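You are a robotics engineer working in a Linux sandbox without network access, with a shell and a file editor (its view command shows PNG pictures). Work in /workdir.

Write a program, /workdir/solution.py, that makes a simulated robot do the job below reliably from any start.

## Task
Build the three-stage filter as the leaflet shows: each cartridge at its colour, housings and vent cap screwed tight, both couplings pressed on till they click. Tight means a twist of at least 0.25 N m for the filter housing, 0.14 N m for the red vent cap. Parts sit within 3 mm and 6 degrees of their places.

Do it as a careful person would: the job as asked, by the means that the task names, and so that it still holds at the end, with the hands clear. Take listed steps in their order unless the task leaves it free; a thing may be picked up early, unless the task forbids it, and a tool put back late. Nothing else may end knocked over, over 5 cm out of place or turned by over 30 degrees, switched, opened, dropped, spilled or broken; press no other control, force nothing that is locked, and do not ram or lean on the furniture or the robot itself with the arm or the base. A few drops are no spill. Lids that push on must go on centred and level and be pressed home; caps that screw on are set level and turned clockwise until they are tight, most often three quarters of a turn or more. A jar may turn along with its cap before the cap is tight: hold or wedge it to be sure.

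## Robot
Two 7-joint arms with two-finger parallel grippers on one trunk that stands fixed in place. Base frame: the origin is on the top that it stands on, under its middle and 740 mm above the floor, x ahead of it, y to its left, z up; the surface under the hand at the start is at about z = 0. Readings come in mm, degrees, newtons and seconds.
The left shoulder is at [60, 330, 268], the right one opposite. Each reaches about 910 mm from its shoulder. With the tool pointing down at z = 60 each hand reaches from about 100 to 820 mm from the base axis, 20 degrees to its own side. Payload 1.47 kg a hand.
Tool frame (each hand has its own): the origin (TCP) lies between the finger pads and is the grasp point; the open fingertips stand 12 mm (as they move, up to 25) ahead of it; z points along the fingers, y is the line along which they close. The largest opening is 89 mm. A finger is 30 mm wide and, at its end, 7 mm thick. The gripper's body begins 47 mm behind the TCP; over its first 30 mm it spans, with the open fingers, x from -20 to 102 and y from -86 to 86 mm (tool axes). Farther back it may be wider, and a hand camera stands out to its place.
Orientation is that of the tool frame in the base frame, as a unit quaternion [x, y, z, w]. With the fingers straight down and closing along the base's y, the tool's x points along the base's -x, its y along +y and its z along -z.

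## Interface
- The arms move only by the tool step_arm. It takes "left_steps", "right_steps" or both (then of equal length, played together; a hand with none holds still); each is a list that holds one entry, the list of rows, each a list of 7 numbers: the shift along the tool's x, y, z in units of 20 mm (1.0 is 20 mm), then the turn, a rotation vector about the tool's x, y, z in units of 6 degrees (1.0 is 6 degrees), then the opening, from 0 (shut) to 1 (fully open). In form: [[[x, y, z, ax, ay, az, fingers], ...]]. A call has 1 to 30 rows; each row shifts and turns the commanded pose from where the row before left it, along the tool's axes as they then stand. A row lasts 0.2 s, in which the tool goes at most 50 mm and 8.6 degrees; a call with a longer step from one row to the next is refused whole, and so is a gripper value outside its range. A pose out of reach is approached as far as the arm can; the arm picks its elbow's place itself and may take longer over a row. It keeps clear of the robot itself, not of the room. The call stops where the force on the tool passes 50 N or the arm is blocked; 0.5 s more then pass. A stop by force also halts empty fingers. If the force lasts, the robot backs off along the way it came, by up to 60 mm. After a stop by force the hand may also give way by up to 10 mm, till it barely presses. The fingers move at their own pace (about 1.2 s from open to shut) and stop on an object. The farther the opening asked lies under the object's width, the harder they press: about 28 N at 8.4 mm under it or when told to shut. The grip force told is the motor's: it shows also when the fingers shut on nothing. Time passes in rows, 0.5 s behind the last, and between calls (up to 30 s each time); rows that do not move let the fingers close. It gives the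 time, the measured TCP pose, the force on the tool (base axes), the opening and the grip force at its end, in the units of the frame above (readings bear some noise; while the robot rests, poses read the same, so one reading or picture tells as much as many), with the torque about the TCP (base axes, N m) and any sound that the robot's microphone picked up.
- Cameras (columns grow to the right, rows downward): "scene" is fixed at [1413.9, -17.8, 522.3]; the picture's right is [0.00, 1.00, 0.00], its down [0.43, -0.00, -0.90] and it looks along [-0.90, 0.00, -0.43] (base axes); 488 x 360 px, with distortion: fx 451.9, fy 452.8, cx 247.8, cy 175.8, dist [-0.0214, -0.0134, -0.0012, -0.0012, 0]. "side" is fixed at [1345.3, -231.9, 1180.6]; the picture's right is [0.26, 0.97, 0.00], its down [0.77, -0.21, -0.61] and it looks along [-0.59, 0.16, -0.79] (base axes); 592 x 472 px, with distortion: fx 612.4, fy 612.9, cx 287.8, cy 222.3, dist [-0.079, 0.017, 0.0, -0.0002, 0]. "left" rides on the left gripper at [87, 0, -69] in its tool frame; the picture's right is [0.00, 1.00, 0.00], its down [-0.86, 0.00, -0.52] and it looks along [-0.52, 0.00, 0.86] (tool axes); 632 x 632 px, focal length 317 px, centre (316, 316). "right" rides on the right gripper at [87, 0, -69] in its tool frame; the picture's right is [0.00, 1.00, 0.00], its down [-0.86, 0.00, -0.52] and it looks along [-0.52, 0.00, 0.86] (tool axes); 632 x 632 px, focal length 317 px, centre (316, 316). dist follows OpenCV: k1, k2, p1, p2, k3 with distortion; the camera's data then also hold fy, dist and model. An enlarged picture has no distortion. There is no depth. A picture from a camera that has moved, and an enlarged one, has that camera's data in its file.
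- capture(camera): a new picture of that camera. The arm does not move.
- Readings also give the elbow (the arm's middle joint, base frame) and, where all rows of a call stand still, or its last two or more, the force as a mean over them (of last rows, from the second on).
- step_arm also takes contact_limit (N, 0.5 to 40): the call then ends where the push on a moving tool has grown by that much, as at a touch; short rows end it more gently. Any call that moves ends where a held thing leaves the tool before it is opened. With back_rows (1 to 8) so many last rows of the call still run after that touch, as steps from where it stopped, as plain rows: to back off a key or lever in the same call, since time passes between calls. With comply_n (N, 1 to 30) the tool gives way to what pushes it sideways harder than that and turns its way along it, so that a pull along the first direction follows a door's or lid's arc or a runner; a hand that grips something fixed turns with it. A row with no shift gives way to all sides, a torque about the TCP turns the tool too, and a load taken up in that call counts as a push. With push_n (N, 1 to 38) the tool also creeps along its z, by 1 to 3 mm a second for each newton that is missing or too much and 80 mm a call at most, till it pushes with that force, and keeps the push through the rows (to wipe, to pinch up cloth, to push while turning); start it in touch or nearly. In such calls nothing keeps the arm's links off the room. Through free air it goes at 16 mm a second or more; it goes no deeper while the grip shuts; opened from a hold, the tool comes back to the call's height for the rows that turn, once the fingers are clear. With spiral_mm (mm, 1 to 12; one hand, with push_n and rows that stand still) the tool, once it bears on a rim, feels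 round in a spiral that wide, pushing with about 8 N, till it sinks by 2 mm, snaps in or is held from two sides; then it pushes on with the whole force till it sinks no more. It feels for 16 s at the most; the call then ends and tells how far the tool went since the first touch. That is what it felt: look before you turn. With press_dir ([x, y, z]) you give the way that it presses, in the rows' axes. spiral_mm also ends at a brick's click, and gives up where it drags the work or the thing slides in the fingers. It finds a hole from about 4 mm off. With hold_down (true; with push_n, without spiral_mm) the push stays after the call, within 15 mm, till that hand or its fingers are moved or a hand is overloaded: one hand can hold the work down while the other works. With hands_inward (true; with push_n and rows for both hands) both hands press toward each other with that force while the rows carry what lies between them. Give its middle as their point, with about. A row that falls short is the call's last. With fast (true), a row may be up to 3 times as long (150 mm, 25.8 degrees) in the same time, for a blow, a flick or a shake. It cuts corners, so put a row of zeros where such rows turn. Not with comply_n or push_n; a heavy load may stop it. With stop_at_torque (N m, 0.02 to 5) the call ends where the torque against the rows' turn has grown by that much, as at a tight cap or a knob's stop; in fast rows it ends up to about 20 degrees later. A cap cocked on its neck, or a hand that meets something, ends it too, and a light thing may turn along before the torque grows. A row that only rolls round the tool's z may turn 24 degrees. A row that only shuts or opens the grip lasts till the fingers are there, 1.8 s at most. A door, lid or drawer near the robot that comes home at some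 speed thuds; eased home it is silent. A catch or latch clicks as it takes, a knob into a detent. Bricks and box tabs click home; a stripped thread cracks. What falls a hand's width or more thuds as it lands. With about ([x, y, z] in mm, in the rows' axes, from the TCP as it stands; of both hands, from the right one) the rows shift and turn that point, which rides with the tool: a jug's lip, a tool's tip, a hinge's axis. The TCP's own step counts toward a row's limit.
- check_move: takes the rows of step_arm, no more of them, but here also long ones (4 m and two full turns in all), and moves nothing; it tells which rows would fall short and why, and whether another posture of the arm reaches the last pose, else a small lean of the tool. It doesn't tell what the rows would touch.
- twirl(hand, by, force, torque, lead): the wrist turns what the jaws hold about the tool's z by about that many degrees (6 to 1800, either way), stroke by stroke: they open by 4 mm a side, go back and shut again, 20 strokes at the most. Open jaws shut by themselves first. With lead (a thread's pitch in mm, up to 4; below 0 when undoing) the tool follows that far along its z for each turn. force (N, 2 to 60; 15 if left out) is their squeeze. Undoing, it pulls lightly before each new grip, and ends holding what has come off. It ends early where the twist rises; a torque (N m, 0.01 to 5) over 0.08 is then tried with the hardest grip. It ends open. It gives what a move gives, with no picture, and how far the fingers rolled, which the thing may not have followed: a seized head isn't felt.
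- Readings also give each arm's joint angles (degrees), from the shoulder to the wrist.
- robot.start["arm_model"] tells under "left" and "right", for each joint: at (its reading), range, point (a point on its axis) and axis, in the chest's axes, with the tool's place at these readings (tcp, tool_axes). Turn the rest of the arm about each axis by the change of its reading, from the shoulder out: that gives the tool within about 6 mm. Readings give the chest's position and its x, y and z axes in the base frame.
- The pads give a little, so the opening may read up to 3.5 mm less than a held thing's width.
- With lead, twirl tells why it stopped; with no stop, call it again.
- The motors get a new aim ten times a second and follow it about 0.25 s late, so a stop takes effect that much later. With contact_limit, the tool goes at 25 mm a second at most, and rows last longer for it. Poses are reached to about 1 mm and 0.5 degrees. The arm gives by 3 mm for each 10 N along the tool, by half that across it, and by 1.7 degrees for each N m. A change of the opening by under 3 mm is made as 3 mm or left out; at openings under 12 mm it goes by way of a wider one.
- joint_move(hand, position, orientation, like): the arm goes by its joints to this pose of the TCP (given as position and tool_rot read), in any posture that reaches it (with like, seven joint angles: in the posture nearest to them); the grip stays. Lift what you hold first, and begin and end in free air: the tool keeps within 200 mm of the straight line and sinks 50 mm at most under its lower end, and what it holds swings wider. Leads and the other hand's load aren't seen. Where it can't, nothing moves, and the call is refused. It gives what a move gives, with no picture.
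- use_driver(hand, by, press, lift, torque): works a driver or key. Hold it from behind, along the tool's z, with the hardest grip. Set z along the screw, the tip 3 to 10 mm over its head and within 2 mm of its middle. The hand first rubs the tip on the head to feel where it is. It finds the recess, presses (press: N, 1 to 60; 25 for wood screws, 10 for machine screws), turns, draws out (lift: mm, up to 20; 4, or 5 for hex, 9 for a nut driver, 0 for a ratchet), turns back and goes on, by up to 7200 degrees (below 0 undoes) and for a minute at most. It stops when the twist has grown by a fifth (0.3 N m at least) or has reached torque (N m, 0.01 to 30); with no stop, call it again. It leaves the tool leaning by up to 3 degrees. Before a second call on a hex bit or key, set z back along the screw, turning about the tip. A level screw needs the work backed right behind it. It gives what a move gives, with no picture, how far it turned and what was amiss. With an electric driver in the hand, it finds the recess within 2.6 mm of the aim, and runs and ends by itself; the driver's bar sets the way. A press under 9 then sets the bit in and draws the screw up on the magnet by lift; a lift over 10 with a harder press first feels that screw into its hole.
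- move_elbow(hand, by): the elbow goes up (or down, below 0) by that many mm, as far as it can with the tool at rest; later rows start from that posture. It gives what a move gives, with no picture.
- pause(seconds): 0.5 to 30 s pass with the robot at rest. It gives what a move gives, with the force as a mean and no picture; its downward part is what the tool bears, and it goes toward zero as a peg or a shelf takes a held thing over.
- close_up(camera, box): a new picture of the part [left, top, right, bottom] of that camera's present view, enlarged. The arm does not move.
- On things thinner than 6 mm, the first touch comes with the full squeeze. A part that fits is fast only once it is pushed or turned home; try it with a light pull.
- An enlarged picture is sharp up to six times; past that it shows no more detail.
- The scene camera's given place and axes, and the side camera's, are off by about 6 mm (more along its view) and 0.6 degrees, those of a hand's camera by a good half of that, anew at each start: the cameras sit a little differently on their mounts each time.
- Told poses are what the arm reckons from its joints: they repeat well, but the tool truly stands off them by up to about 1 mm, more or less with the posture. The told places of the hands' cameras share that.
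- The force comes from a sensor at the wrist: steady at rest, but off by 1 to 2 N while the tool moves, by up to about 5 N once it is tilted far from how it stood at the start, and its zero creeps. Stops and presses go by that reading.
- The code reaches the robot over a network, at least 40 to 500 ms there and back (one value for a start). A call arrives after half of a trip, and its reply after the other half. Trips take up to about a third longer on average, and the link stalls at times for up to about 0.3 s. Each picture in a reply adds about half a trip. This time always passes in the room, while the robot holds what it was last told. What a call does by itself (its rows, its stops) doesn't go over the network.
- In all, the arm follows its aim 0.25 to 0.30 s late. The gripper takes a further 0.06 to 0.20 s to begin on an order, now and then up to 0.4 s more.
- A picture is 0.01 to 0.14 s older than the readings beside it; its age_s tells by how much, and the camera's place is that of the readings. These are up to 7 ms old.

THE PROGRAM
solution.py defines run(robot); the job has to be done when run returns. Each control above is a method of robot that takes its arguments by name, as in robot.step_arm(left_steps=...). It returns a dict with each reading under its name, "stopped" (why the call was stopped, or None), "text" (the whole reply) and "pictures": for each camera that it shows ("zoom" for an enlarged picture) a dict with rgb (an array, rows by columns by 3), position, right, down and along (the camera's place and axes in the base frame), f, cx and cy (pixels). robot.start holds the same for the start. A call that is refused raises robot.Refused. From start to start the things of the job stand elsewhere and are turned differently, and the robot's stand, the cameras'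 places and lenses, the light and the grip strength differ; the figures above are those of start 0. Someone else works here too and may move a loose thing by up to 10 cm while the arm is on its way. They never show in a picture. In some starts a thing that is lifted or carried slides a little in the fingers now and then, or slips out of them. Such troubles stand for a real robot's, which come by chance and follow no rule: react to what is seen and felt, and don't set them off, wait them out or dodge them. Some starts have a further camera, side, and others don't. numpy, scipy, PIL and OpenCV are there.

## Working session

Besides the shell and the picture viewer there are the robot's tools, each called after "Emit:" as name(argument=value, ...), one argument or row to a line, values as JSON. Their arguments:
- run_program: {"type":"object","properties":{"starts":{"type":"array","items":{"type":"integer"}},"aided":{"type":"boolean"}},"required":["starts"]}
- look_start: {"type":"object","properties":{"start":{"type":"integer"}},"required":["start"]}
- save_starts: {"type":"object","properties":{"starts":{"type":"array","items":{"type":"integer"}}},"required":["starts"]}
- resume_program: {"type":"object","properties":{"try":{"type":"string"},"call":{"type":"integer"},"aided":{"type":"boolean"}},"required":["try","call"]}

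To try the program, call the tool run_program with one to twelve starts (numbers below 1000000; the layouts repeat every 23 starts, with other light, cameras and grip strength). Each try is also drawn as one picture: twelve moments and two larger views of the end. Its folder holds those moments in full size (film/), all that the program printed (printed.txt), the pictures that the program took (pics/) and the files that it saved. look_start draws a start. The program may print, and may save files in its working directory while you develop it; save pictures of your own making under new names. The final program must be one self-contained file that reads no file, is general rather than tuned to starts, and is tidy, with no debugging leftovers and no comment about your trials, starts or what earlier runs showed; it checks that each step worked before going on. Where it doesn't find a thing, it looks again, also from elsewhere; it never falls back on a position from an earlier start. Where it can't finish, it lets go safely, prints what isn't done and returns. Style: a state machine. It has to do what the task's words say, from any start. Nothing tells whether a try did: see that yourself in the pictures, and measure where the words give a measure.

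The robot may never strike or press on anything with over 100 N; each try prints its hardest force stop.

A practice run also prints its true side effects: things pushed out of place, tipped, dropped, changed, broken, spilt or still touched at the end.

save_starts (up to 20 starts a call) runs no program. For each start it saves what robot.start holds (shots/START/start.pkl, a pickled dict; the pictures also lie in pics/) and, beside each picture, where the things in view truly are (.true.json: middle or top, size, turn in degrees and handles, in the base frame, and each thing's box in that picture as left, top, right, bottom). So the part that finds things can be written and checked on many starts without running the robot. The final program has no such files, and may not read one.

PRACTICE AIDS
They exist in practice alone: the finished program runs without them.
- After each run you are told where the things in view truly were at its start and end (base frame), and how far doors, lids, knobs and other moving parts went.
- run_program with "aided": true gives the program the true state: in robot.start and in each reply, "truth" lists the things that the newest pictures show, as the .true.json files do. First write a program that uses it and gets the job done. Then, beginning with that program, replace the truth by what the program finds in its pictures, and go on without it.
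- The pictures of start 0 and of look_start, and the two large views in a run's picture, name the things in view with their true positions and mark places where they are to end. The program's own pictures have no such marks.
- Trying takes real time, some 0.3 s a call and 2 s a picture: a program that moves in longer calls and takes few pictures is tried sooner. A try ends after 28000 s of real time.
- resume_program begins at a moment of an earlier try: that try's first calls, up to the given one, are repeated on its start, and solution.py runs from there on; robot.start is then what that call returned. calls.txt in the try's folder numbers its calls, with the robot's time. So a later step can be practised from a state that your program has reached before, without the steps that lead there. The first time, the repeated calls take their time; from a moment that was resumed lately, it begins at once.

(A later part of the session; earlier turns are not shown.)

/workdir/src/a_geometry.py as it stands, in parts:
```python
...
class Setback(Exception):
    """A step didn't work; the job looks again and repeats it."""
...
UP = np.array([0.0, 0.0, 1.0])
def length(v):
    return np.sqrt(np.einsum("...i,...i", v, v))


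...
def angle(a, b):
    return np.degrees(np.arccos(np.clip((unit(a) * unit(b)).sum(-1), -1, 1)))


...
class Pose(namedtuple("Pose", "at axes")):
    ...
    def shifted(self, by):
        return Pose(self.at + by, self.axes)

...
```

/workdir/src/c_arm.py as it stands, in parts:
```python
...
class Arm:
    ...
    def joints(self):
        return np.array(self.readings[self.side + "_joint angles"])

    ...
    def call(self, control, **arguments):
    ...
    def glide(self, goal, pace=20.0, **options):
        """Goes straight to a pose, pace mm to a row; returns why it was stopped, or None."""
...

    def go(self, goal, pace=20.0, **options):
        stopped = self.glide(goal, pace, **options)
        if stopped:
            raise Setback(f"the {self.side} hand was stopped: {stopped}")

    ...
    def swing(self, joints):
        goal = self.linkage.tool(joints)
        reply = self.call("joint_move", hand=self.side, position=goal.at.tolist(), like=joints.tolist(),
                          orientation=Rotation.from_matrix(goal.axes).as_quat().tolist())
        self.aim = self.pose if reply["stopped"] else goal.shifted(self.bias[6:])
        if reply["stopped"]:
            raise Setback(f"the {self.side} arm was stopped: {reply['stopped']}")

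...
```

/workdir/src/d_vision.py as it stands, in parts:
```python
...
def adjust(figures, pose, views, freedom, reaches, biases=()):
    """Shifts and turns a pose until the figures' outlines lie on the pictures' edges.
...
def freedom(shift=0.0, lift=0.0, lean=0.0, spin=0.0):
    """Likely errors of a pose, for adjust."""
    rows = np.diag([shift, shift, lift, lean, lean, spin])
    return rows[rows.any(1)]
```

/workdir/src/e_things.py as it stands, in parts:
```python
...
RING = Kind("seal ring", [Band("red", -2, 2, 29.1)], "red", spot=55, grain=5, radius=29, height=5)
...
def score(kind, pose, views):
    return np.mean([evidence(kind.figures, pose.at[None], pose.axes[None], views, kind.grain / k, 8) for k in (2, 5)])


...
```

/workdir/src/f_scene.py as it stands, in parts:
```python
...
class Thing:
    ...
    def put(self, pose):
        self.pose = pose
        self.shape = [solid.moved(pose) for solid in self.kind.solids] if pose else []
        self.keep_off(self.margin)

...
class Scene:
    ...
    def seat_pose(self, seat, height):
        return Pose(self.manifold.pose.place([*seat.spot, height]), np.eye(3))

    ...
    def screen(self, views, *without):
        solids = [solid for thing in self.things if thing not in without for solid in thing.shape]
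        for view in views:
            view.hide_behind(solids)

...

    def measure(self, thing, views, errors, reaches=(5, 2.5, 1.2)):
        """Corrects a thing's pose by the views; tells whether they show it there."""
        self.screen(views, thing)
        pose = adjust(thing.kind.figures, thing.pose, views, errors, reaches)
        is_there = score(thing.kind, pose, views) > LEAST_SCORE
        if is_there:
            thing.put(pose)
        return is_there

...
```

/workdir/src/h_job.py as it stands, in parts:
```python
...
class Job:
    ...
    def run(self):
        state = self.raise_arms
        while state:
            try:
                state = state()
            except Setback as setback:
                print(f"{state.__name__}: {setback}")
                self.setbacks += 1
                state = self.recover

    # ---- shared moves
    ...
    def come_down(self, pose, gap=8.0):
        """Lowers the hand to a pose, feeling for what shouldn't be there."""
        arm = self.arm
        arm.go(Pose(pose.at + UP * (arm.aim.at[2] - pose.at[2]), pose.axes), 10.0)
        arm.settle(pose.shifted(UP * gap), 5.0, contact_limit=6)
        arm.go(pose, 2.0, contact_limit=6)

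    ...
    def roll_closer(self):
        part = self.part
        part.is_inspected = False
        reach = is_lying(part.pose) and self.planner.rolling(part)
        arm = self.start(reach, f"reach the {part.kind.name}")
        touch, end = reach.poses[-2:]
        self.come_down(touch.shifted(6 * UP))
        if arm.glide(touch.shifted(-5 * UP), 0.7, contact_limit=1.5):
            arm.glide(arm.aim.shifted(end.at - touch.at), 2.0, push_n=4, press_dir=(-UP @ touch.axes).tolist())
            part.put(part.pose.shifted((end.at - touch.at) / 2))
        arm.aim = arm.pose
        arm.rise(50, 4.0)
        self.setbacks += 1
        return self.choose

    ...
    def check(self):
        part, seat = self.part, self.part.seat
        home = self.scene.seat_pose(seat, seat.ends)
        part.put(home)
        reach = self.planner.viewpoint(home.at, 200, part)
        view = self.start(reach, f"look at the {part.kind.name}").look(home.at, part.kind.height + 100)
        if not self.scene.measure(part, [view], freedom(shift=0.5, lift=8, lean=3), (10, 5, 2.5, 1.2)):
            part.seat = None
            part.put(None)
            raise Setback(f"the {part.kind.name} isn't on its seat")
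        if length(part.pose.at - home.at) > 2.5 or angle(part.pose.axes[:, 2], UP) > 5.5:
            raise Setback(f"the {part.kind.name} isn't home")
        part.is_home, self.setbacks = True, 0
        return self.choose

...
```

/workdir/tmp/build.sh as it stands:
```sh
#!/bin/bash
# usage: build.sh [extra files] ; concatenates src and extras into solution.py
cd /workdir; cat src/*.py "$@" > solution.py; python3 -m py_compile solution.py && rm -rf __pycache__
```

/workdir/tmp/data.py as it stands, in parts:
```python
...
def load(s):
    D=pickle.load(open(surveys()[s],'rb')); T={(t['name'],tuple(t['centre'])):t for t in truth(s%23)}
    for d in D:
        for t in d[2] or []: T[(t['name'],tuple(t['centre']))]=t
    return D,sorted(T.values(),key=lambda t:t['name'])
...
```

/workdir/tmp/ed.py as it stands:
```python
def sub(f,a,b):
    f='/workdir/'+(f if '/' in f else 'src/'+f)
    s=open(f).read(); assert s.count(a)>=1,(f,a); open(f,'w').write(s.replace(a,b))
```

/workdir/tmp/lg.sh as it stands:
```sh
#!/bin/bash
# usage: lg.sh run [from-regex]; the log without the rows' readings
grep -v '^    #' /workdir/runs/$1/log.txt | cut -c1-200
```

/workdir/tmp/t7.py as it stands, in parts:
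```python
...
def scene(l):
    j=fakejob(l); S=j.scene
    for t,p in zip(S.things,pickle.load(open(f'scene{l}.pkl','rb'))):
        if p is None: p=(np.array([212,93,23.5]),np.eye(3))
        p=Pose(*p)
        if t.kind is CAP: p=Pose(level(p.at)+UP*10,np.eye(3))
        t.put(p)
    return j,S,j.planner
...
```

View /workdir/start0/pics/000_side.png

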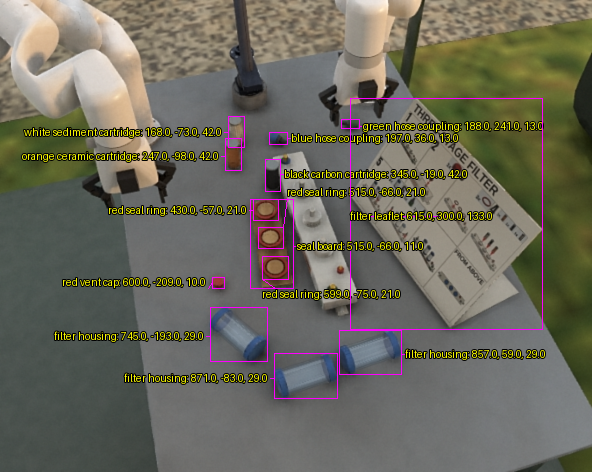

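```bash
cd /workdir && cat > tmp/e1.py <<'EOF'
import sys; sys.path.insert(0,'tmp')
from ed import sub
sub('f_scene.py','''    def measure(self, thing, views, errors, reaches=(5, 2.5, 1.2)):
        """Corrects a thing's pose by the views; tells whether they show it there."""
        self.screen(views, thing)
        pose = adjust(thing.kind.figures, thing.pose, views, errors, reaches)
        is_there''','''    def measure(self, thing, views, errors, reaches=(5, 2.5, 1.2), guesses=()):
        """Corrects a thing's pose, or the best of other guesses, by the views; tells whether they show it there."""
        self.screen(views, thing)
        poses = [adjust(thing.kind.figures, guess, views, errors, reaches) for guess in (thing.pose, *guesses)]
        pose = max(poses, key=lambda pose: score(thing.kind, pose, views))
        is_there''')
sub('h_job.py','''        if not self.scene.measure(part, [view], freedom(shift=0.5, lift=8, lean=3), (10, 5, 2.5, 1.2)):
            part.seat = None
            part.put(None)
            raise Setback(f"the {part.kind.name} isn't on its seat")
        if length(part.pose.at - home.at) > 2.5 or angle(part.pose.axes[:, 2], UP) > 5.5:
            raise Setback(f"the {part.kind.name} isn't home")
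        part.is_home, self.setbacks = True, 0
        return self.choose''','''        errors = freedom(shift=1.5, lift=5, lean=10) if part.kind is RING else freedom(shift=0.5, lift=8, lean=3)
        if not self.scene.measure(part, [view], errors, (8, 4, 2, 1.2), [self.scene.seat_pose(seat, seat.rests)]):
            part.seat = None
            part.put(None)
            raise Setback(f"the {part.kind.name} isn't on its seat")
        part.is_home = length(part.pose.at - home.at) < 2.5 and angle(part.pose.axes[:, 2], UP) < 5.5
        self.setbacks = 0 if part.is_home else self.setbacks + 1
        return self.choose''')
sub('c_arm.py','''    def go(self, goal, pace=20.0, **options):
        stopped = self.glide(goal, pace, **options)
        if stopped:''','''    def was_mere_slide(self, stopped):
        """Whether a move was stopped for a lost load that is still between the fingers."""
        if "left the tool" not in (stopped or ""):
            return False
        self.call("pause", seconds=1.0)
        return not self.is_empty

    def go(self, goal, pace=20.0, **options):
        stopped = self.glide(goal, pace, **options)
        if self.was_mere_slide(stopped):
            stopped = self.glide(goal, pace, **options)
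        if stopped:''')
sub('c_arm.py','''        reply = self.call("joint_move", hand=self.side, position=goal.at.tolist(), like=joints.tolist(),
                          orientation=Rotation.from_matrix(goal.axes).as_quat().tolist())
        self.aim = self.pose if reply["stopped"] else goal.shifted(self.bias[6:])
        if reply["stopped"]:
            raise Setback(f"the {self.side} arm was stopped: {reply['stopped']}")''','''        order = dict(hand=self.side, position=goal.at.tolist(), like=joints.tolist(),
                     orientation=Rotation.from_matrix(goal.axes).as_quat().tolist())
        stopped = self.call("joint_move", **order)["stopped"]
        if self.was_mere_slide(stopped):
            stopped = self.call("joint_move", **order)["stopped"]
        self.aim = self.pose if stopped else goal.shifted(self.bias[6:])
        if stopped:
            raise Setback(f"the {self.side} arm was stopped: {stopped}")''')
sub('h_job.py','''            part.is_inspected = False
            return self.choose
        self.come_down(part.pose.then''','''            raise Setback(f"the {part.kind.name} isn't where it was")
        self.come_down(part.pose.then''')
sub('h_job.py','''                self.setbacks += 1
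                state = self.recover
''','''                self.setbacks += 1
                state = self.finish if state == self.give_up else self.recover
''')
EOF
python3 tmp/e1.py && tmp/build.sh tmp/z_debug.py && python3 - <<'EOF'
import json,glob
for s in (0,5,11,17,22,23,31):
    f=sorted(glob.glob(f'/workdir/shots/{s}/pics/*scene*.true.json'))
    d=json.load(open(f[0]))
    print(s,type(d), (d.keys() if isinstance(d,dict) else d[0].keys()))
    break
print(json.dumps(d)[:1500])
EOF
ls runs | tail -5; ls
```

```text
0 <class 'dict'> dict_keys(['time_s', 'things'])
{"time_s": 0.0, "things": [{"name": "red seal ring", "centre": [430.0, -57.0, 21.0], "size": [58.0, 58.0, 5.0], "yaw": -6.0, "tilt": 0, "foot_top_z": [18.0, 23.0], "box": [223, 181, 247, 193]}, {"name": "white sediment cartridge", "centre": [168.0, -73.0, 42.0], "size": [35.0, 35.0, 84.0], "yaw": 154.0, "tilt": 0, "foot_top_z": [0.0, 84.0], "box": [226, 124, 239, 155]}, {"name": "red seal ring", "centre": [515.0, -66.0, 21.0], "size": [58.0, 58.0, 5.0], "yaw": -6.0, "tilt": 0, "foot_top_z": [18.0, 23.0], "box": [217, 197, 243, 211]}, {"name": "black carbon cartridge", "centre": [345.0, -19.0, 42.0], "size": [35.0, 35.0, 84.0], "yaw": 165.0, "tilt": 0, "foot_top_z": [0.0, 84.0], "box": [244, 147, 258, 182]}, {"name": "red seal ring", "centre": [599.0, -75.0, 21.0], "size": [58.0, 58.0, 5.0], "yaw": -6.0, "tilt": 0, "foot_top_z": [18.0, 23.0], "box": [209, 215, 238, 232]}, {"name": "orange ceramic cartridge", "centre": [247.0, -98.0, 42.0], "size": [35.0, 35.0, 84.0], "yaw": -162.0, "tilt": 0, "foot_top_z": [0.0, 84.0], "box": [216, 133, 229, 166]}, {"name": "filter housing", "centre": [857.0, 59.0, 29.0], "size": [57.0, 57.0, 114.0], "yaw": -76.0, "tilt": 90, "foot_top_z": [0.0, 57.0], "box": [262, 286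, 339, 326]}, {"name": "filter housing", "centre": [871.0, -83.0, 29.0], "size": [57.0, 57.0, 114.0], "yaw": -77.0, "tilt": 90, "foot_top_z": [0.0, 57.0], "box": [170, 291, 247, 332]}, {"name": "filter housing", "centre": [745.0, -193.0, 29.0], "size": [57.0, 57.0, 114.0], "yaw":
035_start23
036_start23
036_start24
037_start23
038_start23
pics
runs
shots
solution.py
src
start0
tmp
```

Emit:
run_program(
  starts=[23,24,25,27],
  aided=true,
)

```text
start 23: the program ran to its end; ended at 1593 s after 859 calls; force stops 0; side effects: none; picture: runs/039_start23/film.png
truly, at the start (base frame, mm): red seal ring middle [430.0, -57.0, 21.0], turned -6.0 degrees; white sediment cartridge middle [168.0, -73.0, 42.0], turned 154.0 degrees; red seal ring middle [515.0, -66.0, 21.0], turned -6.0 degrees; black carbon cartridge middle [345.0, -19.0, 42.0], turned 165.0 degrees; red seal ring middle [599.0, -75.0, 21.0], turned -6.0 degrees; orange ceramic cartridge middle [247.0, -98.0, 42.0], turned -162.0 degrees; filter housing middle [857.0, 59.0, 29.0], turned -76.0 degrees; filter housing middle [871.0, -83.0, 29.0], turned -77.0 degrees; filter housing middle [745.0, -193.0, 29.0], turned 42.0 degrees; blue hose coupling middle [197.0, 36.0, 13.0], turned 46.0 degrees; green hose coupling middle [188.0, 241.0, 13.0], turned -109.0 degrees; red vent cap middle [600.0, -209.0, 10.0], turned -119.0 degrees; filter leaflet middle [615.0, 300.0, 133.0], turned 12.0 degrees; seal board middle [515.0, -66.0, 11.0], turned -6.0 degrees
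truly, at the end (base frame, mm): red seal ring middle [589.0, 40.0, 37.0], turned -20.0 degrees; white sediment cartridge middle [410.0, 40.0, 93.0], turned 110.0 degrees; red seal ring middle [500.0, 40.0, 37.0], turned 148.0 degrees; black carbon cartridge middle [500.0, 40.0, 93.0], turned 164.0 degrees; red seal ring middle [410.0, 40.0, 37.0], turned -148.0 degrees; orange ceramic cartridge middle [590.0, 40.0, 93.0], turned -164.0 degrees; filter housing middle [857.0, 59.0, 29.0], turned -76.0 degrees; filter housing middle [871.0, -83.0, 29.0], turned -77.0 degrees; filter housing middle [745.0, -193.0, 29.0], turned 42.0 degrees; blue hose coupling middle [197.0, 36.0, 13.0], turned 46.0 degrees; green hose coupling middle [188.0, 241.0, 13.0], turned -109.0 degrees; red vent cap middle [657.0, 60.0, 56.0], turned -172.0 degrees; seal board middle [519.0, -66.0, 11.0], turned -6.0 degrees
check: the orange cartridge isn't on its seat
inspect: the orange cartridge is gone
inspect: the orange cartridge is gone
inspect: the orange cartridge is gone
inspect: the orange cartridge is gone
inspect: the orange cartridge is gone
inspect: the orange cartridge is gone
inspect: the orange cartridge is gone
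inspect: the orange cartridge is gone
not done: the orange cartridge at (90.0, 0.0)
not done: the housing at (-90.0, 0.0)
not done: the housing at (0.0, 0.0)
not done: the housing at (90.0, 0.0)
not done: the blue coupling at (-200.0, -12.0)
not done: the green coupling at (200.0, -12.0)

start 24: the program ran to its end; ended at 1724 s after 851 calls; force stops 0; side effects: none; picture: runs/039_start24/film.png
truly, at the start (base frame, mm): red seal ring middle [402.0, -98.0, 21.0], turned 9.0 degrees; white sediment cartridge middle [177.0, -152.0, 42.0], turned 141.0 degrees; red seal ring middle [486.0, -85.0, 21.0], turned 9.0 degrees; black carbon cartridge middle [272.0, -47.0, 42.0], turned 92.0 degrees; red seal ring middle [570.0, -72.0, 21.0], turned 9.0 degrees; orange ceramic cartridge middle [266.0, -237.0, 42.0], turned -71.0 degrees; filter housing middle [842.0, 13.0, 29.0], turned 83.0 degrees; filter housing middle [756.0, -208.0, 29.0], turned -91.0 degrees; filter housing middle [665.0, -130.0, 29.0], turned 94.0 degrees; blue hose coupling middle [196.0, -95.0, 13.0], turned -177.0 degrees; green hose coupling middle [135.0, 201.0, 13.0], turned -27.0 degrees; red vent cap middle [589.0, -179.0, 10.0], turned 139.0 degrees; filter leaflet middle [484.0, 281.0, 133.0], turned -19.0 degrees; seal board middle [486.0, -85.0, 11.0], turned 9.0 degrees
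truly, at the end (base frame, mm): red seal ring middle [360.0, 40.0, 37.0], turned 10.0 degrees; white sediment cartridge middle [361.0, 40.0, 93.0], turned 96.0 degrees; red seal ring middle [450.0, 40.0, 37.0], turned -16.0 degrees; black carbon cartridge middle [450.0, 40.0, 93.0], turned 92.0 degrees; red seal ring middle [539.0, 40.0, 37.0], turned 129.0 degrees; orange ceramic cartridge middle [540.0, 40.0, 93.0], turned -115.0 degrees; filter housing middle [842.0, 13.0, 29.0], turned 83.0 degrees; filter housing middle [450.0, 40.0, 96.0], turned 66.0 degrees; filter housing middle [360.0, 40.0, 96.0], turned -150.0 degrees; blue hose coupling middle [196.0, -95.0, 13.0], turned -177.0 degrees; green hose coupling middle [135.0, 201.0, 13.0], turned -27.0 degrees; red vent cap middle [607.0, 60.0, 56.0], turned -158.0 degrees; filter leaflet middle [484.0, 281.0, 133.0], turned -19.0 degrees; seal board middle [485.0, -85.0, 11.0], turned 9.0 degrees
set_on_seat: the housing doesn't go onto its seat
set_on_seat: the housing doesn't go onto its seat
set_on_seat: the housing doesn't go onto its seat
set_on_seat: the housing doesn't go onto its seat
not done: the housing at (0.0, 0.0)
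not done: the housing at (90.0, 0.0)
not done: the blue coupling at (-200.0, -12.0)
not done: the green coupling at (200.0, -12.0)

start 25: the program ran to its end; ended at 553 s after 261 calls; force stops 0; side effects: none; picture: runs/039_start25/film.png
truly, at the start (base frame, mm): red seal ring middle [599.0, 151.0, 21.0], turned -161.0 degrees; white sediment cartridge middle [877.0, 76.0, 42.0], turned 177.0 degrees; red seal ring middle [518.0, 123.0, 21.0], turned -161.0 degrees; black carbon cartridge middle [668.0, 257.0, 42.0], turned -149.0 degrees; red seal ring middle [438.0, 96.0, 21.0], turned -161.0 degrees; orange ceramic cartridge middle [748.0, 137.0, 42.0], turned 112.0 degrees; filter housing middle [208.0, -166.0, 29.0], turned -85.0 degrees; filter housing middle [164.0, -14.0, 29.0], turned -47.0 degrees; filter housing middle [278.0, 122.0, 29.0], turned 172.0 degrees; blue hose coupling middle [798.0, 201.0, 13.0], turned -100.0 degrees; green hose coupling middle [741.0, -96.0, 24.0], turned -178.0 degrees; red vent cap middle [389.0, 278.0, 10.0], turned -46.0 degrees; filter leaflet middle [495.0, -149.0, 133.0], turned 175.0 degrees; seal board middle [518.0, 123.0, 11.0], turned -161.0 degrees
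truly, at the end (base frame, mm): red seal ring middle [410.0, 10.0, 37.0], turned 170.0 degrees; white sediment cartridge middle [877.0, 76.0, 42.0], turned 177.0 degrees; red seal ring middle [500.0, 10.0, 37.0], turned -146.0 degrees; black carbon cartridge middle [668.0, 257.0, 42.0], turned -149.0 degrees; red seal ring middle [589.0, 10.0, 37.0], turned -9.0 degrees; orange ceramic cartridge middle [748.0, 137.0, 42.0], turned 112.0 degrees; filter housing middle [208.0, -166.0, 29.0], turned -85.0 degrees; filter housing middle [164.0, -14.0, 29.0], turned -47.0 degrees; filter housing middle [278.0, 122.0, 29.0], turned 172.0 degrees; blue hose coupling middle [798.0, 201.0, 13.0], turned -100.0 degrees; green hose coupling middle [741.0, -96.0, 24.0], turned -178.0 degrees; red vent cap middle [343.0, -10.0, 56.0], turned -70.0 degrees; filter leaflet middle [495.0, -149.0, 133.0], turned 175.0 degrees; seal board middle [520.0, 123.0, 11.0], turned -161.0 degrees
set_ring: the left hand was stopped: stopped in row 8 (left hand): the force on the tool changed by as much as was asked; the commanded pose now lies on the row's line, as far along as the tool got
not done: the seal ring at (90.0, 0.0)
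not done: the white cartridge at (-90.0, 0.0)
not done: the black cartridge at (0.0, 0.0)
not done: the orange cartridge at (90.0, 0.0)
not done: the housing at (-90.0, 0.0)
not done: the housing at (0.0, 0.0)
not done: the housing at (90.0, 0.0)
not done: the blue coupling at (-200.0, -12.0)
not done: the green coupling at (200.0, -12.0)

start 27: the program ran to its end; ended at 358 s after 159 calls; force stops 1, the hardest at 50 N; side effects: none; picture: runs/039_start27/film.png
truly, at the start (base frame, mm): red seal ring middle [414.0, -190.0, 21.0], turned 16.0 degrees; white sediment cartridge middle [132.0, 3.0, 42.0], turned -23.0 degrees; red seal ring middle [496.0, -166.0, 21.0], turned 16.0 degrees; black carbon cartridge middle [290.0, -182.0, 42.0], turned -156.0 degrees; red seal ring middle [577.0, -143.0, 21.0], turned 16.0 degrees; orange ceramic cartridge middle [290.0, -265.0, 42.0], turned -93.0 degrees; filter housing middle [807.0, 179.0, 29.0], turned 66.0 degrees; filter housing middle [841.0, -219.0, 29.0], turned -167.0 degrees; filter housing middle [811.0, -72.0, 29.0], turned 86.0 degrees; blue hose coupling middle [187.0, -191.0, 13.0], turned -170.0 degrees; green hose coupling middle [111.0, 93.0, 13.0], turned -165.0 degrees; red vent cap middle [726.0, -125.0, 10.0], turned 179.0 degrees; filter leaflet middle [405.0, 144.0, 133.0], turned 0.0 degrees; seal board middle [496.0, -166.0, 11.0], turned 16.0 degrees
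truly, at the end (base frame, mm): red seal ring middle [411.0, -8.0, 47.0], turned -161.0 degrees; white sediment cartridge middle [132.0, 3.0, 42.0], turned -23.0 degrees; red seal ring middle [495.0, -167.0, 21.0], turned 16.0 degrees; black carbon cartridge middle [290.0, -182.0, 42.0], turned -156.0 degrees; red seal ring middle [577.0, -143.0, 21.0], turned 16.0 degrees; orange ceramic cartridge middle [290.0, -265.0, 42.0], turned -93.0 degrees; filter housing middle [807.0, 179.0, 29.0], turned 66.0 degrees; filter housing middle [841.0, -219.0, 29.0], turned -167.0 degrees; filter housing middle [811.0, -72.0, 29.0], turned 86.0 degrees; blue hose coupling middle [187.0, -191.0, 13.0], turned -170.0 degrees; green hose coupling middle [111.0, 93.0, 13.0], turned -165.0 degrees; red vent cap middle [657.0, 10.0, 56.0], turned -175.0 degrees; filter leaflet middle [405.0, 144.0, 133.0], turned 0.0 degrees; seal board middle [495.0, -167.0, 11.0], turned 16.0 degrees
set_ring: the right hand was stopped: stopped in row 8 (right hand): the force on the tool passed its limit at 50 N (the readings are from after the stop); the commanded pose is now the measured one
not done: the seal ring at (-90.0, 0.0)
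not done: the seal ring at (0.0, 0.0)
not done: the seal ring at (90.0, 0.0)
not done: the white cartridge at (-90.0, 0.0)
not done: the black cartridge at (0.0, 0.0)
not done: the orange cartridge at (90.0, 0.0)
not done: the housing at (-90.0, 0.0)
not done: the housing at (0.0, 0.0)
not done: the housing at (90.0, 0.0)
not done: the blue coupling at (-200.0, -12.0)
not done: the green coupling at (200.0, -12.0)
```

```bash
cd /workdir; tmp/lg.sh 039_start23 | cut -c1-170 | tail -75 | head -60
```

```text
fetch call 321 t=681 cpu=40 wall=597 orange cartridge
  029_fetch orange cartridge ok=True sc=0.60 at [246.  -97.7  42. ] tilt 0.0 moved [-0.  -0.3  0. ] 0.0 err [-1.   0.3  0. ] ttilt 0
set_on_seat call 330 t=699 cpu=40 wall=610 orange cartridge
  030_set_on_seat orange cartridge ok=True sc=0.39 at [588.   35.7 154.8] tilt 1.2 moved [ 0.1 -2.2 -3.2] 1.2 err [-1.  -2.3 -3.2] ttilt 1
check call 339 t=719 cpu=40 wall=630 orange cartridge
  031_check orange cartridge ok=False sc=0.13 at [589.3  39.9  93. ] tilt 0.0 moved [0. 0. 0.] 0.0 err [-0.7 -0.1 -0. ] ttilt 0
SETBACK the orange cartridge isn't on its seat
recover call 343 t=724 cpu=41 wall=634 orange cartridge
choose call 345 t=727 cpu=41 wall=636 
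survey call 345 t=727 cpu=41 wall=636 orange cartridge
  manifold [499.3  39.9   0. ] -0.05 [[0.3, -0.28, 5.68, -0.28, -0.02, 0.02, -0.47, -1.27, 0.11], [-0.87, 4.05, -1.37, -0.18, 0.26, -0.02, 0.47, 1.27, -0.18]] missing ['o
look_further call 370 t=757 cpu=52 wall=670 orange cartridge
choose call 401 t=818 cpu=58 wall=713 
inspect call 401 t=818 cpu=58 wall=713 orange cartridge
SETBACK the orange cartridge is gone
recover call 411 t=837 cpu=59 wall=726 orange cartridge
choose call 413 t=842 cpu=59 wall=728 
survey call 413 t=842 cpu=59 wall=728 orange cartridge
  manifold [499.3  39.9   0. ] -0.05 [[0.3, -0.28, 5.68, -0.28, -0.02, 0.02, -0.47, -1.27, 0.11], [-0.87, 4.05, -1.37, -0.18, 0.26, -0.02, 0.47, 1.27, -0.18]] missing ['o
look_further call 439 t=877 cpu=70 wall=762 orange cartridge
choose call 463 t=925 cpu=74 wall=798 
inspect call 463 t=925 cpu=74 wall=798 orange cartridge
SETBACK the orange cartridge is gone
recover call 473 t=943 cpu=75 wall=811 orange cartridge
choose call 475 t=947 cpu=75 wall=814 
survey call 475 t=947 cpu=75 wall=814 orange cartridge
  manifold [499.3  39.9   0. ] -0.05 [[0.3, -0.28, 5.68, -0.28, -0.02, 0.02, -0.47, -1.27, 0.11], [-0.87, 4.05, -1.37, -0.18, 0.26, -0.02, 0.47, 1.27, -0.18]] missing ['o
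look_further call 500 t=977 cpu=86 wall=847 orange cartridge
choose call 530 t=1038 cpu=92 wall=895 
inspect call 530 t=1038 cpu=92 wall=895 orange cartridge
SETBACK the orange cartridge is gone
recover call 540 t=1056 cpu=93 wall=908 orange cartridge
choose call 542 t=1060 cpu=93 wall=910 
survey call 542 t=1060 cpu=93 wall=910 orange cartridge
  manifold [499.3  39.9   0. ] -0.05 [[0.3, -0.28, 5.68, -0.28, -0.02, 0.02, -0.47, -1.27, 0.11], [-0.87, 4.05, -1.37, -0.18, 0.26, -0.02, 0.47, 1.27, -0.18]] missing ['o
look_further call 568 t=1094 cpu=106 wall=947 orange cartridge
choose call 592 t=1145 cpu=110 wall=986 
inspect call 592 t=1145 cpu=110 wall=986 orange cartridge
SETBACK the orange cartridge is gone
recover call 602 t=1162 cpu=111 wall=998 orange cartridge
choose call 604 t=1166 cpu=111 wall=1001 
survey call 604 t=1166 cpu=111 wall=1001 orange cartridge
  manifold [499.3  39.9   0. ] -0.05 [[0.3, -0.28, 5.68, -0.28, -0.02, 0.02, -0.47, -1.27, 0.11], [-0.87, 4.05, -1.37, -0.18, 0.26, -0.02, 0.47, 1.27, -0.18]] missing ['o
look_further call 629 t=1196 cpu=124 wall=1037 orange cartridge
choose call 659 t=1257 cpu=130 wall=1084 
inspect call 659 t=1257 cpu=130 wall=1084 orange cartridge
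SETBACK the orange cartridge is gone
recover call 668 t=1274 cpu=131 wall=1098 orange cartridge
choose call 670 t=1279 cpu=131 wall=1101 
survey call 670 t=1279 cpu=131 wall=1101 orange cartridge
  manifold [499.3  39.9   0. ] -0.05 [[0.3, -0.28, 5.68, -0.28, -0.02, 0.02, -0.47, -1.27, 0.11], [-0.87, 4.05, -1.37, -0.18, 0.26, -0.02, 0.47, 1.27, -0.18]] missing ['o
look_further call 695 t=1309 cpu=142 wall=1136 orange cartridge
choose call 719 t=1356 cpu=147 wall=1176 
inspect call 719 t=1356 cpu=147 wall=1176 orange cartridge
SETBACK the orange cartridge is gone
recover call 729 t=1374 cpu=148 wall=1192 orange cartridge
choose call 731 t=1378 cpu=148 wall=1194 
survey call 731 t=1378 cpu=148 wall=1194 orange cartridge
  manifold [499.3  39.9   0. ] -0.05 [[0.3, -0.28, 5.68, -0.28, -0.02, 0.02, -0.47, -1.27, 0.11], [-0.87, 4.05, -1.37, -0.18, 0.26, -0.02, 0.47, 1.27, -0.18]] missing ['o
look_further call 756 t=1408 cpu=159 wall=1231 orange cartridge
```

```bash
cd /workdir && tail -32 runs/039_start27/log.txt | cut -c1-220; echo; tail -22 runs/039_start25/log.txt | cut -c1-220
```

```text
    #130 step_arm right [ 413.5 -188.6   48. ] F [-0.1 -0.2  0. ] o 65.9  
    #131 step_arm right [ 414.1 -188.3   36.4] F [0.  0.2 0.2] o 65.9  
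    #132 step_arm right [ 414.1 -188.3   36.5] F [-0.3  0.3  0.5] o 58.2  
    #133 step_arm right [ 409.  -190.    41.2] F [-0.1 -0.1  0. ] o 57.9  
    #134 step_arm right [ 400.7 -191.9   37.7] F [0.7 0.1 2. ] o 58.2  
    #135 step_arm right [ 398.9 -192.7   36.9] F [-0.1  0.   0. ] o 63.7  
    #136 step_arm right [ 399.5 -192.5  132.1] F [-0.2  0.2  0. ] o 63.7  
fetch_ring call 136 t=309 cpu=29 wall=291 seal ring
    #138 step_arm right [ 424.3 -185.3  142.1] F [-0.3 -0.1  0. ] o 23.7  
  006_fetch_ring seal ring ok=True sc=0.87 at [ 404.  -192.8   21.2] tilt 17.9 moved [ 0.4 -1.  -0.1] 0.2 err [0.  0.2 2.2] ttilt 18
    #141 step_arm right [ 424.6 -186.9  141.7] F [-0.1 -0.1 -0.1] o 23.7  
    #142 step_arm right [ 424.9 -186.1   63.5] F [-0.3 -0.2  0. ] o 23.7  
    #143 step_arm right [ 424.4 -186.4   48.9] F [-0.4 -0.2  0.2] o 23.7  
    #144 step_arm right [ 424.6 -186.6   47.2] F [-0.2 -0.1  0.6] o 23.7 stopped in row 11 (right hand): the force on the tool changed by as much as was asked; the commanded pose now lies on the row's line, as far along 
    #145 step_arm right [ 424.6 -186.5   47.2] F [0.  0.1 0.2] o 11.5  
    #146 step_arm right [ 424.9 -186.4  141.8] F [-0.1 -0.1  0.2] o 11.5  
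set_ring call 146 t=327 cpu=30 wall=307 seal ring
  007_set_ring seal ring ok=True sc=0.76 at [ 403.8 -192.4  115.5] tilt 15.8 moved [-0.5  0.3 -0. ] 2.1 err [0.8 0.6 1.5] ttilt 16
  008_set_ring seal ring ok=True sc=0.75 at [411.   -7.5 148.9] tilt 0.2 moved [-0.1  2.2 -0.6] 0.1 err [-0.   0.5  0.9] ttilt 0
    #153 step_arm right [384.7 -24.7 108.1] F [-0.1  0.1  0. ] o 11.5  
    #154 step_arm right [385.6 -24.8  84.5] F [-0.5 -0.5  0.3] o 11.5 stopped in row 8 (right hand): the force on the tool passed its limit at 50 N (the readings are from after the stop); the commanded pose is now the me
SETBACK the right hand was stopped: stopped in row 8 (right hand): the force on the tool passed its limit at 50 N (the readings are from after the stop); the commanded pose is now the measured one
recover call 154 t=339 cpu=30 wall=320 seal ring
    #155 step_arm right [385.6 -23.3 179.5] F [-0.2 -0.1 -0.6] o 11.5  
put_back call 155 t=343 cpu=30 wall=325 seal ring
give_up call 155 t=343 cpu=30 wall=325 seal ring
    #156 step_arm right [387.2 -23.6 120.1] F [-0.1 -0.3  0.2] o 11.5  
    #157 step_arm right [387.6 -23.2  85.9] F [-1.  -0.8  1. ] o 11.5 stopped in row 20 (right hand): the force on the tool changed by as much as was asked; the commanded pose now lies on the row's line, as far along as 
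    #158 step_arm right [387.1 -23.4  85.4] F [-1.9 -0.8 -0.6] o 23.0  
    #159 step_arm right [387.8 -23.1 180.9] F [-0.3 -0.2 -0.2] o 23.0  
finish call 159 t=358 cpu=30 wall=338 seal ring
END 159

    #244 step_arm left [592.3 147.3 142. ] F [ 0.6  0.4 -0.4] o 24.3  
    #245 step_arm left [592.1 147.   63.7] F [ 0.4  0.2 -0.4] o 24.3  
    #246 step_arm left [592.1 147.   49.2] F [ 0.6  0.2 -0.2] o 24.3  
    #247 step_arm left [592.3 147.1  48. ] F [0.3 0.4 0. ] o 24.3 stopped in row 9 (left hand): the force on the tool changed by as much as was asked; the commanded pose now lies on the row's line, as far along as the to
    #248 step_arm left [592.3 147.1  48. ] F [0.6 0.3 0.1] o 11.9  
    #249 step_arm left [591.9 146.8 142.9] F [ 0.5 -0.3 -0.5] o 11.6  
set_ring call 249 t=522 cpu=29 wall=454 seal ring
  017_set_ring seal ring ok=True sc=0.79 at [613.9 154.9 116.7] tilt 12.8 moved [2.3 0.9 1. ] 4.8 err [ 0.9 -0.1  0.7] ttilt 13
  018_set_ring seal ring ok=True sc=0.77 at [409.3  11.5 149.6] tilt 0.3 moved [0.1 0.3 0.1] 0.1 err [ 0.3 -0.5  1.6] ttilt 0
    #255 step_arm left [382.5  16.  109.1] F [ 0.7 -0.3 -0.8] o 11.6  
    #256 step_arm left [382.5  15.6  85.5] F [ 0.4  0.3 -0.4] o 11.6 stopped in row 8 (left hand): the force on the tool changed by as much as was asked; the commanded pose now lies on the row's line, as far along as the
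SETBACK the left hand was stopped: stopped in row 8 (left hand): the force on the tool changed by as much as was asked; the commanded pose now lies on the row's line, as far along as the tool got
recover call 256 t=532 cpu=30 wall=466 seal ring
    #257 step_arm left [383.4  15.6 180.6] F [ 0.3  0.  -0.3] o 11.6  
put_back call 257 t=537 cpu=30 wall=471 seal ring
give_up call 257 t=537 cpu=30 wall=471 seal ring
    #258 step_arm left [384.1  15.6 122.3] F [ 0.2  0.2 -0.4] o 11.6  
    #259 step_arm left [384.9  14.8  87.3] F [0.3 0.3 0.4] o 11.6 stopped in row 20 (left hand): the force on the tool changed by as much as was asked; the commanded pose now lies on the row's line, as far along as the t
    #260 step_arm left [384.6  14.6  86.9] F [-1.6 -0.1 -1.3] o 23.5  
    #261 step_arm left [385.1  15.8 183. ] F [ 0.1  0.5 -0.4] o 23.5  
finish call 261 t=553 cpu=30 wall=486 seal ring
END 261
```

```bash
cd /workdir && for r in 23 24 25; do awk '/^set_ring/{p=1} /^(choose|fasten|recover)/{p=0} p' runs/039_start$r/log.txt | cut -c1-135; done
```

```text
set_ring call 141 t=353 cpu=30 wall=310 seal ring
  007_set_ring seal ring ok=True sc=0.76 at [609.4 -76.  114.9] tilt 16.6 moved [-0.1 -0.9 -1. ] 1.2 err [-0.6 -0.   0.9] ttilt 17
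  008_set_ring seal ring ok=True sc=0.80 at [408.6  39.1 150. ] tilt 0.2 moved [-1.2 -2.   0.2] 0.3 err [-0.4  0.1  0. ] ttilt 0
    #148 step_arm right [432.7  58.2 109.2] F [-0.6  0.1  0.5] o 11.7  
    #149 step_arm right [432.8  57.6  80.2] F [-0.2  0.3  0.1] o 11.7  
    #150 step_arm right [432.7  57.8  73.1] F [ 0.1  0.3 -0.2] o 11.7 stopped in row 16 (right hand): the force on the tool changed by 
    #151 step_arm right [432.6  57.7  73.3] F [ 1.7  0.6 -0.4] o 16.5  
    #152 step_arm right [432.7  57.2 168.6] F [-0.5 -0.2 -0.4] o 16.5  
check call 152 t=374 cpu=30 wall=333 seal ring
    #156 step_arm right [333.7 115.5 109.2] F [-0.1 -0.6 -0.2] o 88.9  
  009_check seal ring ok=True sc=0.63 at [409.7  40.3  36.9] tilt 0.6 moved [ 0.4  0.3 -0.3] 0.6 err [-0.3  0.3 -0.1] ttilt 0
set_ring call 183 t=430 cpu=31 wall=379 seal ring
  012_set_ring seal ring ok=True sc=0.75 at [527.4 -67.5 114.6] tilt 15.8 moved [ 0.8 -0.6 -1.2] 3.1 err [-0.6  0.5  0.6] ttilt 16
  013_set_ring seal ring ok=True sc=0.78 at [497.4  39.4 150.6] tilt 0.3 moved [-2.2 -1.4  0.6] 0.4 err [-0.6  0.4  0.6] ttilt 0
    #190 step_arm right [527.4  28.9 108.3] F [-0.7  0.6  0.8] o 11.7  
    #191 step_arm right [526.8  28.2  80.3] F [-0.5  0.4  0.4] o 11.7  
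    #192 step_arm right [526.8  29.1  73.4] F [0.2 0.3 0.6] o 11.7 stopped in row 17 (right hand): the force on the tool changed by as 
    #193 step_arm right [527.5  28.4  73.5] F [ 1.6 -1.5  0.7] o 16.1  
    #194 step_arm right [525.7  28.5 168.1] F [-0.4  0.3 -0.2] o 16.5  
check call 194 t=452 cpu=32 wall=401 seal ring
    #196 step_arm right [499.1 -66.9 109.7] F [-0.3  0.5  0.3] o 88.4  
  014_check seal ring ok=True sc=0.61 at [498.7  40.1  37.7] tilt 0.4 moved [-0.6  0.2  0.5] 0.4 err [-1.3  0.1  0.7] ttilt 0
set_ring call 221 t=503 cpu=33 wall=439 seal ring
  017_set_ring seal ring ok=True sc=0.75 at [442.9 -59.  114.7] tilt 16.5 moved [ 0.3 -0.9 -0.8] 1.3 err [-1.1 -0.   0.7] ttilt 17
  018_set_ring seal ring ok=True sc=0.76 at [590.5  40.2 149.9] tilt 0.5 moved [ 0.5 -0.6 -0.1] 0.6 err [-0.5  0.2 -0.1] ttilt 0
    #227 step_arm right [561.9  50.9 108.5] F [-0.5 -0.7 -0.4] o 12.1  
    #228 step_arm right [562.3  51.1  80.9] F [0.  0.2 0.1] o 12.1  
    #229 step_arm right [563.   51.6  72.8] F [-0.8  0.1  0.1] o 12.1 stopped in row 18 (right hand): the force on the tool changed by 
    #230 step_arm right [562.3  50.9  73. ] F [-3.2 -0.2  1. ] o 15.6  
    #231 step_arm right [562.8  50.5 167.8] F [-0.2 -0.3 -0.1] o 15.6  
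check call 231 t=522 cpu=33 wall=459 seal ring
    #235 step_arm right [513.5 -35.5 109.5] F [0.3 0.4 0. ] o 88.9  
  019_check seal ring ok=True sc=0.63 at [588.6  40.1  37.2] tilt 0.7 moved [-0.7  0.3  0. ] 0.7 err [-0.4  0.1  0.2] ttilt 0
set_ring call 147 t=343 cpu=29 wall=306 seal ring
  007_set_ring seal ring ok=True sc=0.83 at [ 389.6 -101.6  115. ] tilt 15.7 moved [-1.  -0.9 -0.5] 3.0 err [-0.4  0.4  1. ] ttilt 16
  008_set_ring seal ring ok=True sc=0.83 at [359.3  40.1 150.2] tilt 0.1 moved [-0.4 -0.2 -0.1] 0.2 err [-0.7  0.1  1.2] ttilt 0
    #153 step_arm right [387.9  45.8 109.5] F [-0.3 -0.1 -0.2] o 11.9  
    #154 step_arm right [388.7  46.   81.5] F [ 0.4 -0.1 -0.2] o 11.9  
    #155 step_arm right [388.6  45.7  77.6] F [ 0.3 -0.1  0. ] o 11.9 stopped in row 8 (right hand): the force on the tool changed by a
    #156 step_arm right [389.   45.8  77.8] F [2.1 0.3 0.1] o 15.6  
    #157 step_arm right [388.2  45.7 172.7] F [-0.3  0.1 -0.1] o 15.6  
check call 157 t=358 cpu=30 wall=321 seal ring
    #161 step_arm right [284.2 115.2 110. ] F [-0.3 -0.1 -0.1] o 88.7  
  009_check seal ring ok=True sc=0.75 at [359.4  39.6  37.9] tilt 0.8 moved [-0.5 -0.1  0.7] 0.8 err [-0.6 -0.4  0.9] ttilt 0
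set_ring call 186 t=410 cpu=31 wall=361 seal ring
  012_set_ring seal ring ok=True sc=0.78 at [472.2 -88.4 115.4] tilt 14.6 moved [-1.5 -1.2 -0.5] 3.7 err [ 0.2 -0.4  0.4] ttilt 15
  013_set_ring seal ring ok=True sc=0.77 at [450.3  40.4 149.6] tilt 0.5 moved [ 0.3  0.  -0. ] 0.3 err [-0.7  0.4  0.6] ttilt 0
    #192 step_arm right [477.2  29.9 109.8] F [-0.2 -0.2  0. ] o 11.6  
    #193 step_arm right [477.1  30.   81.2] F [-0.2  0.  -0.1] o 11.6  
    #194 step_arm right [477.4  30.   73.9] F [-0.3 -0.5  0.4] o 11.6 stopped in row 17 (right hand): the force on the tool changed by 
    #195 step_arm right [478.   29.5  74.1] F [ 1.8 -1.3  0.2] o 15.3  
    #196 step_arm right [476.6  29.1 169.2] F [-0.3 -0.2 -0.3] o 15.6  
check call 196 t=427 cpu=31 wall=378 seal ring
    #198 step_arm right [373.9 114.9 109.3] F [-0.3 -0.4 -0.1] o 88.7  
  014_check seal ring ok=True sc=0.68 at [450.   40.6  37.5] tilt 0.9 moved [0.  0.9 0.3] 0.9 err [-0.   0.6  0.5] ttilt 0
set_ring call 223 t=476 cpu=32 wall=414 seal ring
  017_set_ring seal ring ok=True sc=0.78 at [557.2 -75.3 115.2] tilt 15.6 moved [-1.4 -0.9 -0.4] 2.6 err [ 0.2 -0.3  0.2] ttilt 16
  018_set_ring seal ring ok=True sc=0.81 at [539.   39.6 150.3] tilt 0.1 moved [-1.1 -1.4  0. ] 0.1 err [-0.  -0.4  1.3] ttilt 0
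    #229 step_arm right [521.9  62.5 109.1] F [-0.3 -0.5  0.1] o 11.9  
    #230 step_arm right [521.2  62.4  80.6] F [-1.1  0.8 -0.2] o 11.9  
    #231 step_arm right [521.3  62.5  80.5] F [-0.7  0.8 -0.3] o 11.9 stopped in row 3 (right hand): the force on the tool changed by a
    #232 step_arm right [521.2  62.7  80.7] F [-2.3  1.   0.2] o 15.3  
    #233 step_arm right [521.9  62.1 176. ] F [-0.2 -0.6  0. ] o 15.6  
check call 233 t=492 cpu=33 wall=429 seal ring
    #237 step_arm right [464.4 -35.9 109.6] F [-0.2 -0.4  0. ] o 88.7  
  019_check seal ring ok=True sc=0.63 at [539.2  39.5  37.6] tilt 0.6 moved [-0.7 -0.2  0.4] 0.6 err [ 0.2 -0.5  0.6] ttilt 0
set_ring call 171 t=379 cpu=27 wall=339 seal ring
  007_set_ring seal ring ok=True sc=0.75 at [428.9  93.1 115.1] tilt 16.6 moved [ 0.3 -0.1 -0.9] 1.4 err [-0.1  0.1  1.1] ttilt 16
  008_set_ring seal ring ok=True sc=0.80 at [590.5  10.  149.6] tilt 0.0 moved [ 2.  -0.6  0.1] 0.0 err [-0.5 -0.   1.6] ttilt 0
    #178 step_arm left [561.3  16.1 109.4] F [ 0.4  0.3 -0.6] o 11.9  
    #179 step_arm left [561.   15.7  80.5] F [ 0.6  0.3 -0.5] o 11.9  
    #180 step_arm left [561.2  15.7  82. ] F [ 0.3  0.4 -0.7] o 11.9  
    #181 step_arm left [561.3  15.2  77. ] F [ 0.3  0.3 -0.8] o 11.9 stopped in row 12 (left hand): the force on the tool changed by as
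    #182 step_arm left [560.6  15.5  76.9] F [-2.   1.2  0.2] o 15.1  
    #183 step_arm left [561.5  16.1 171.8] F [ 0.3  0.2 -0.6] o 15.7  
check call 183 t=400 cpu=28 wall=360 seal ring
    #185 step_arm left [509.1  10.1 137.5] F [ 0.4  0.5 -0.9] o 88.8  
  009_check seal ring ok=True sc=0.84 at [589.5  10.1  38.5] tilt 0.7 moved [-0.6 -0.1  1.3] 0.7 err [0.5 0.1 1.5] ttilt 0
set_ring call 212 t=453 cpu=28 wall=401 seal ring
  012_set_ring seal ring ok=True sc=0.74 at [510.4 119.2 114.9] tilt 17.0 moved [-0.3  0.1 -0.7] 0.9 err [0.4 0.2 0.9] ttilt 17
  013_set_ring seal ring ok=True sc=0.73 at [498.6  10.5 149.9] tilt 0.4 moved [ 0.2 -0.   0.1] 0.4 err [-0.4  0.5  0.9] ttilt 0
    #218 step_arm left [524.2  27.2 108.8] F [ 0.6  0.1 -0.3] o 11.9  
    #219 step_arm left [524.5  27.3  81.5] F [ 0.4  0.5 -0.1] o 11.9  
    #220 step_arm left [524.4  26.4  74. ] F [0.8 0.7 0.1] o 11.9 stopped in row 18 (left hand): the force on the tool changed by as mu
    #221 step_arm left [524.9  27.2  74.2] F [2.5 2.1 0. ] o 15.1  
    #222 step_arm left [524.3  25.4 168.7] F [ 0.4  0.2 -0.4] o 15.7  
check call 222 t=471 cpu=29 wall=417 seal ring
    #224 step_arm left [500.6 117.2 109.6] F [ 0.5  0.4 -0.6] o 88.3  
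  014_check seal ring ok=True sc=0.61 at [500.2  10.9  37.5] tilt 0.7 moved [0.1 0.6 0.3] 0.7 err [0.2 0.9 0.5] ttilt 0
set_ring call 249 t=522 cpu=29 wall=454 seal ring
  017_set_ring seal ring ok=True sc=0.79 at [613.9 154.9 116.7] tilt 12.8 moved [2.3 0.9 1. ] 4.8 err [ 0.9 -0.1  0.7] ttilt 13
  018_set_ring seal ring ok=True sc=0.77 at [409.3  11.5 149.6] tilt 0.3 moved [0.1 0.3 0.1] 0.1 err [ 0.3 -0.5  1.6] ttilt 0
    #255 step_arm left [382.5  16.  109.1] F [ 0.7 -0.3 -0.8] o 11.6  
    #256 step_arm left [382.5  15.6  85.5] F [ 0.4  0.3 -0.4] o 11.6 stopped in row 8 (left hand): the force on the tool changed by as 
SETBACK the left hand was stopped: stopped in row 8 (left hand): the force on the tool changed by as much as was asked; the commanded p
```

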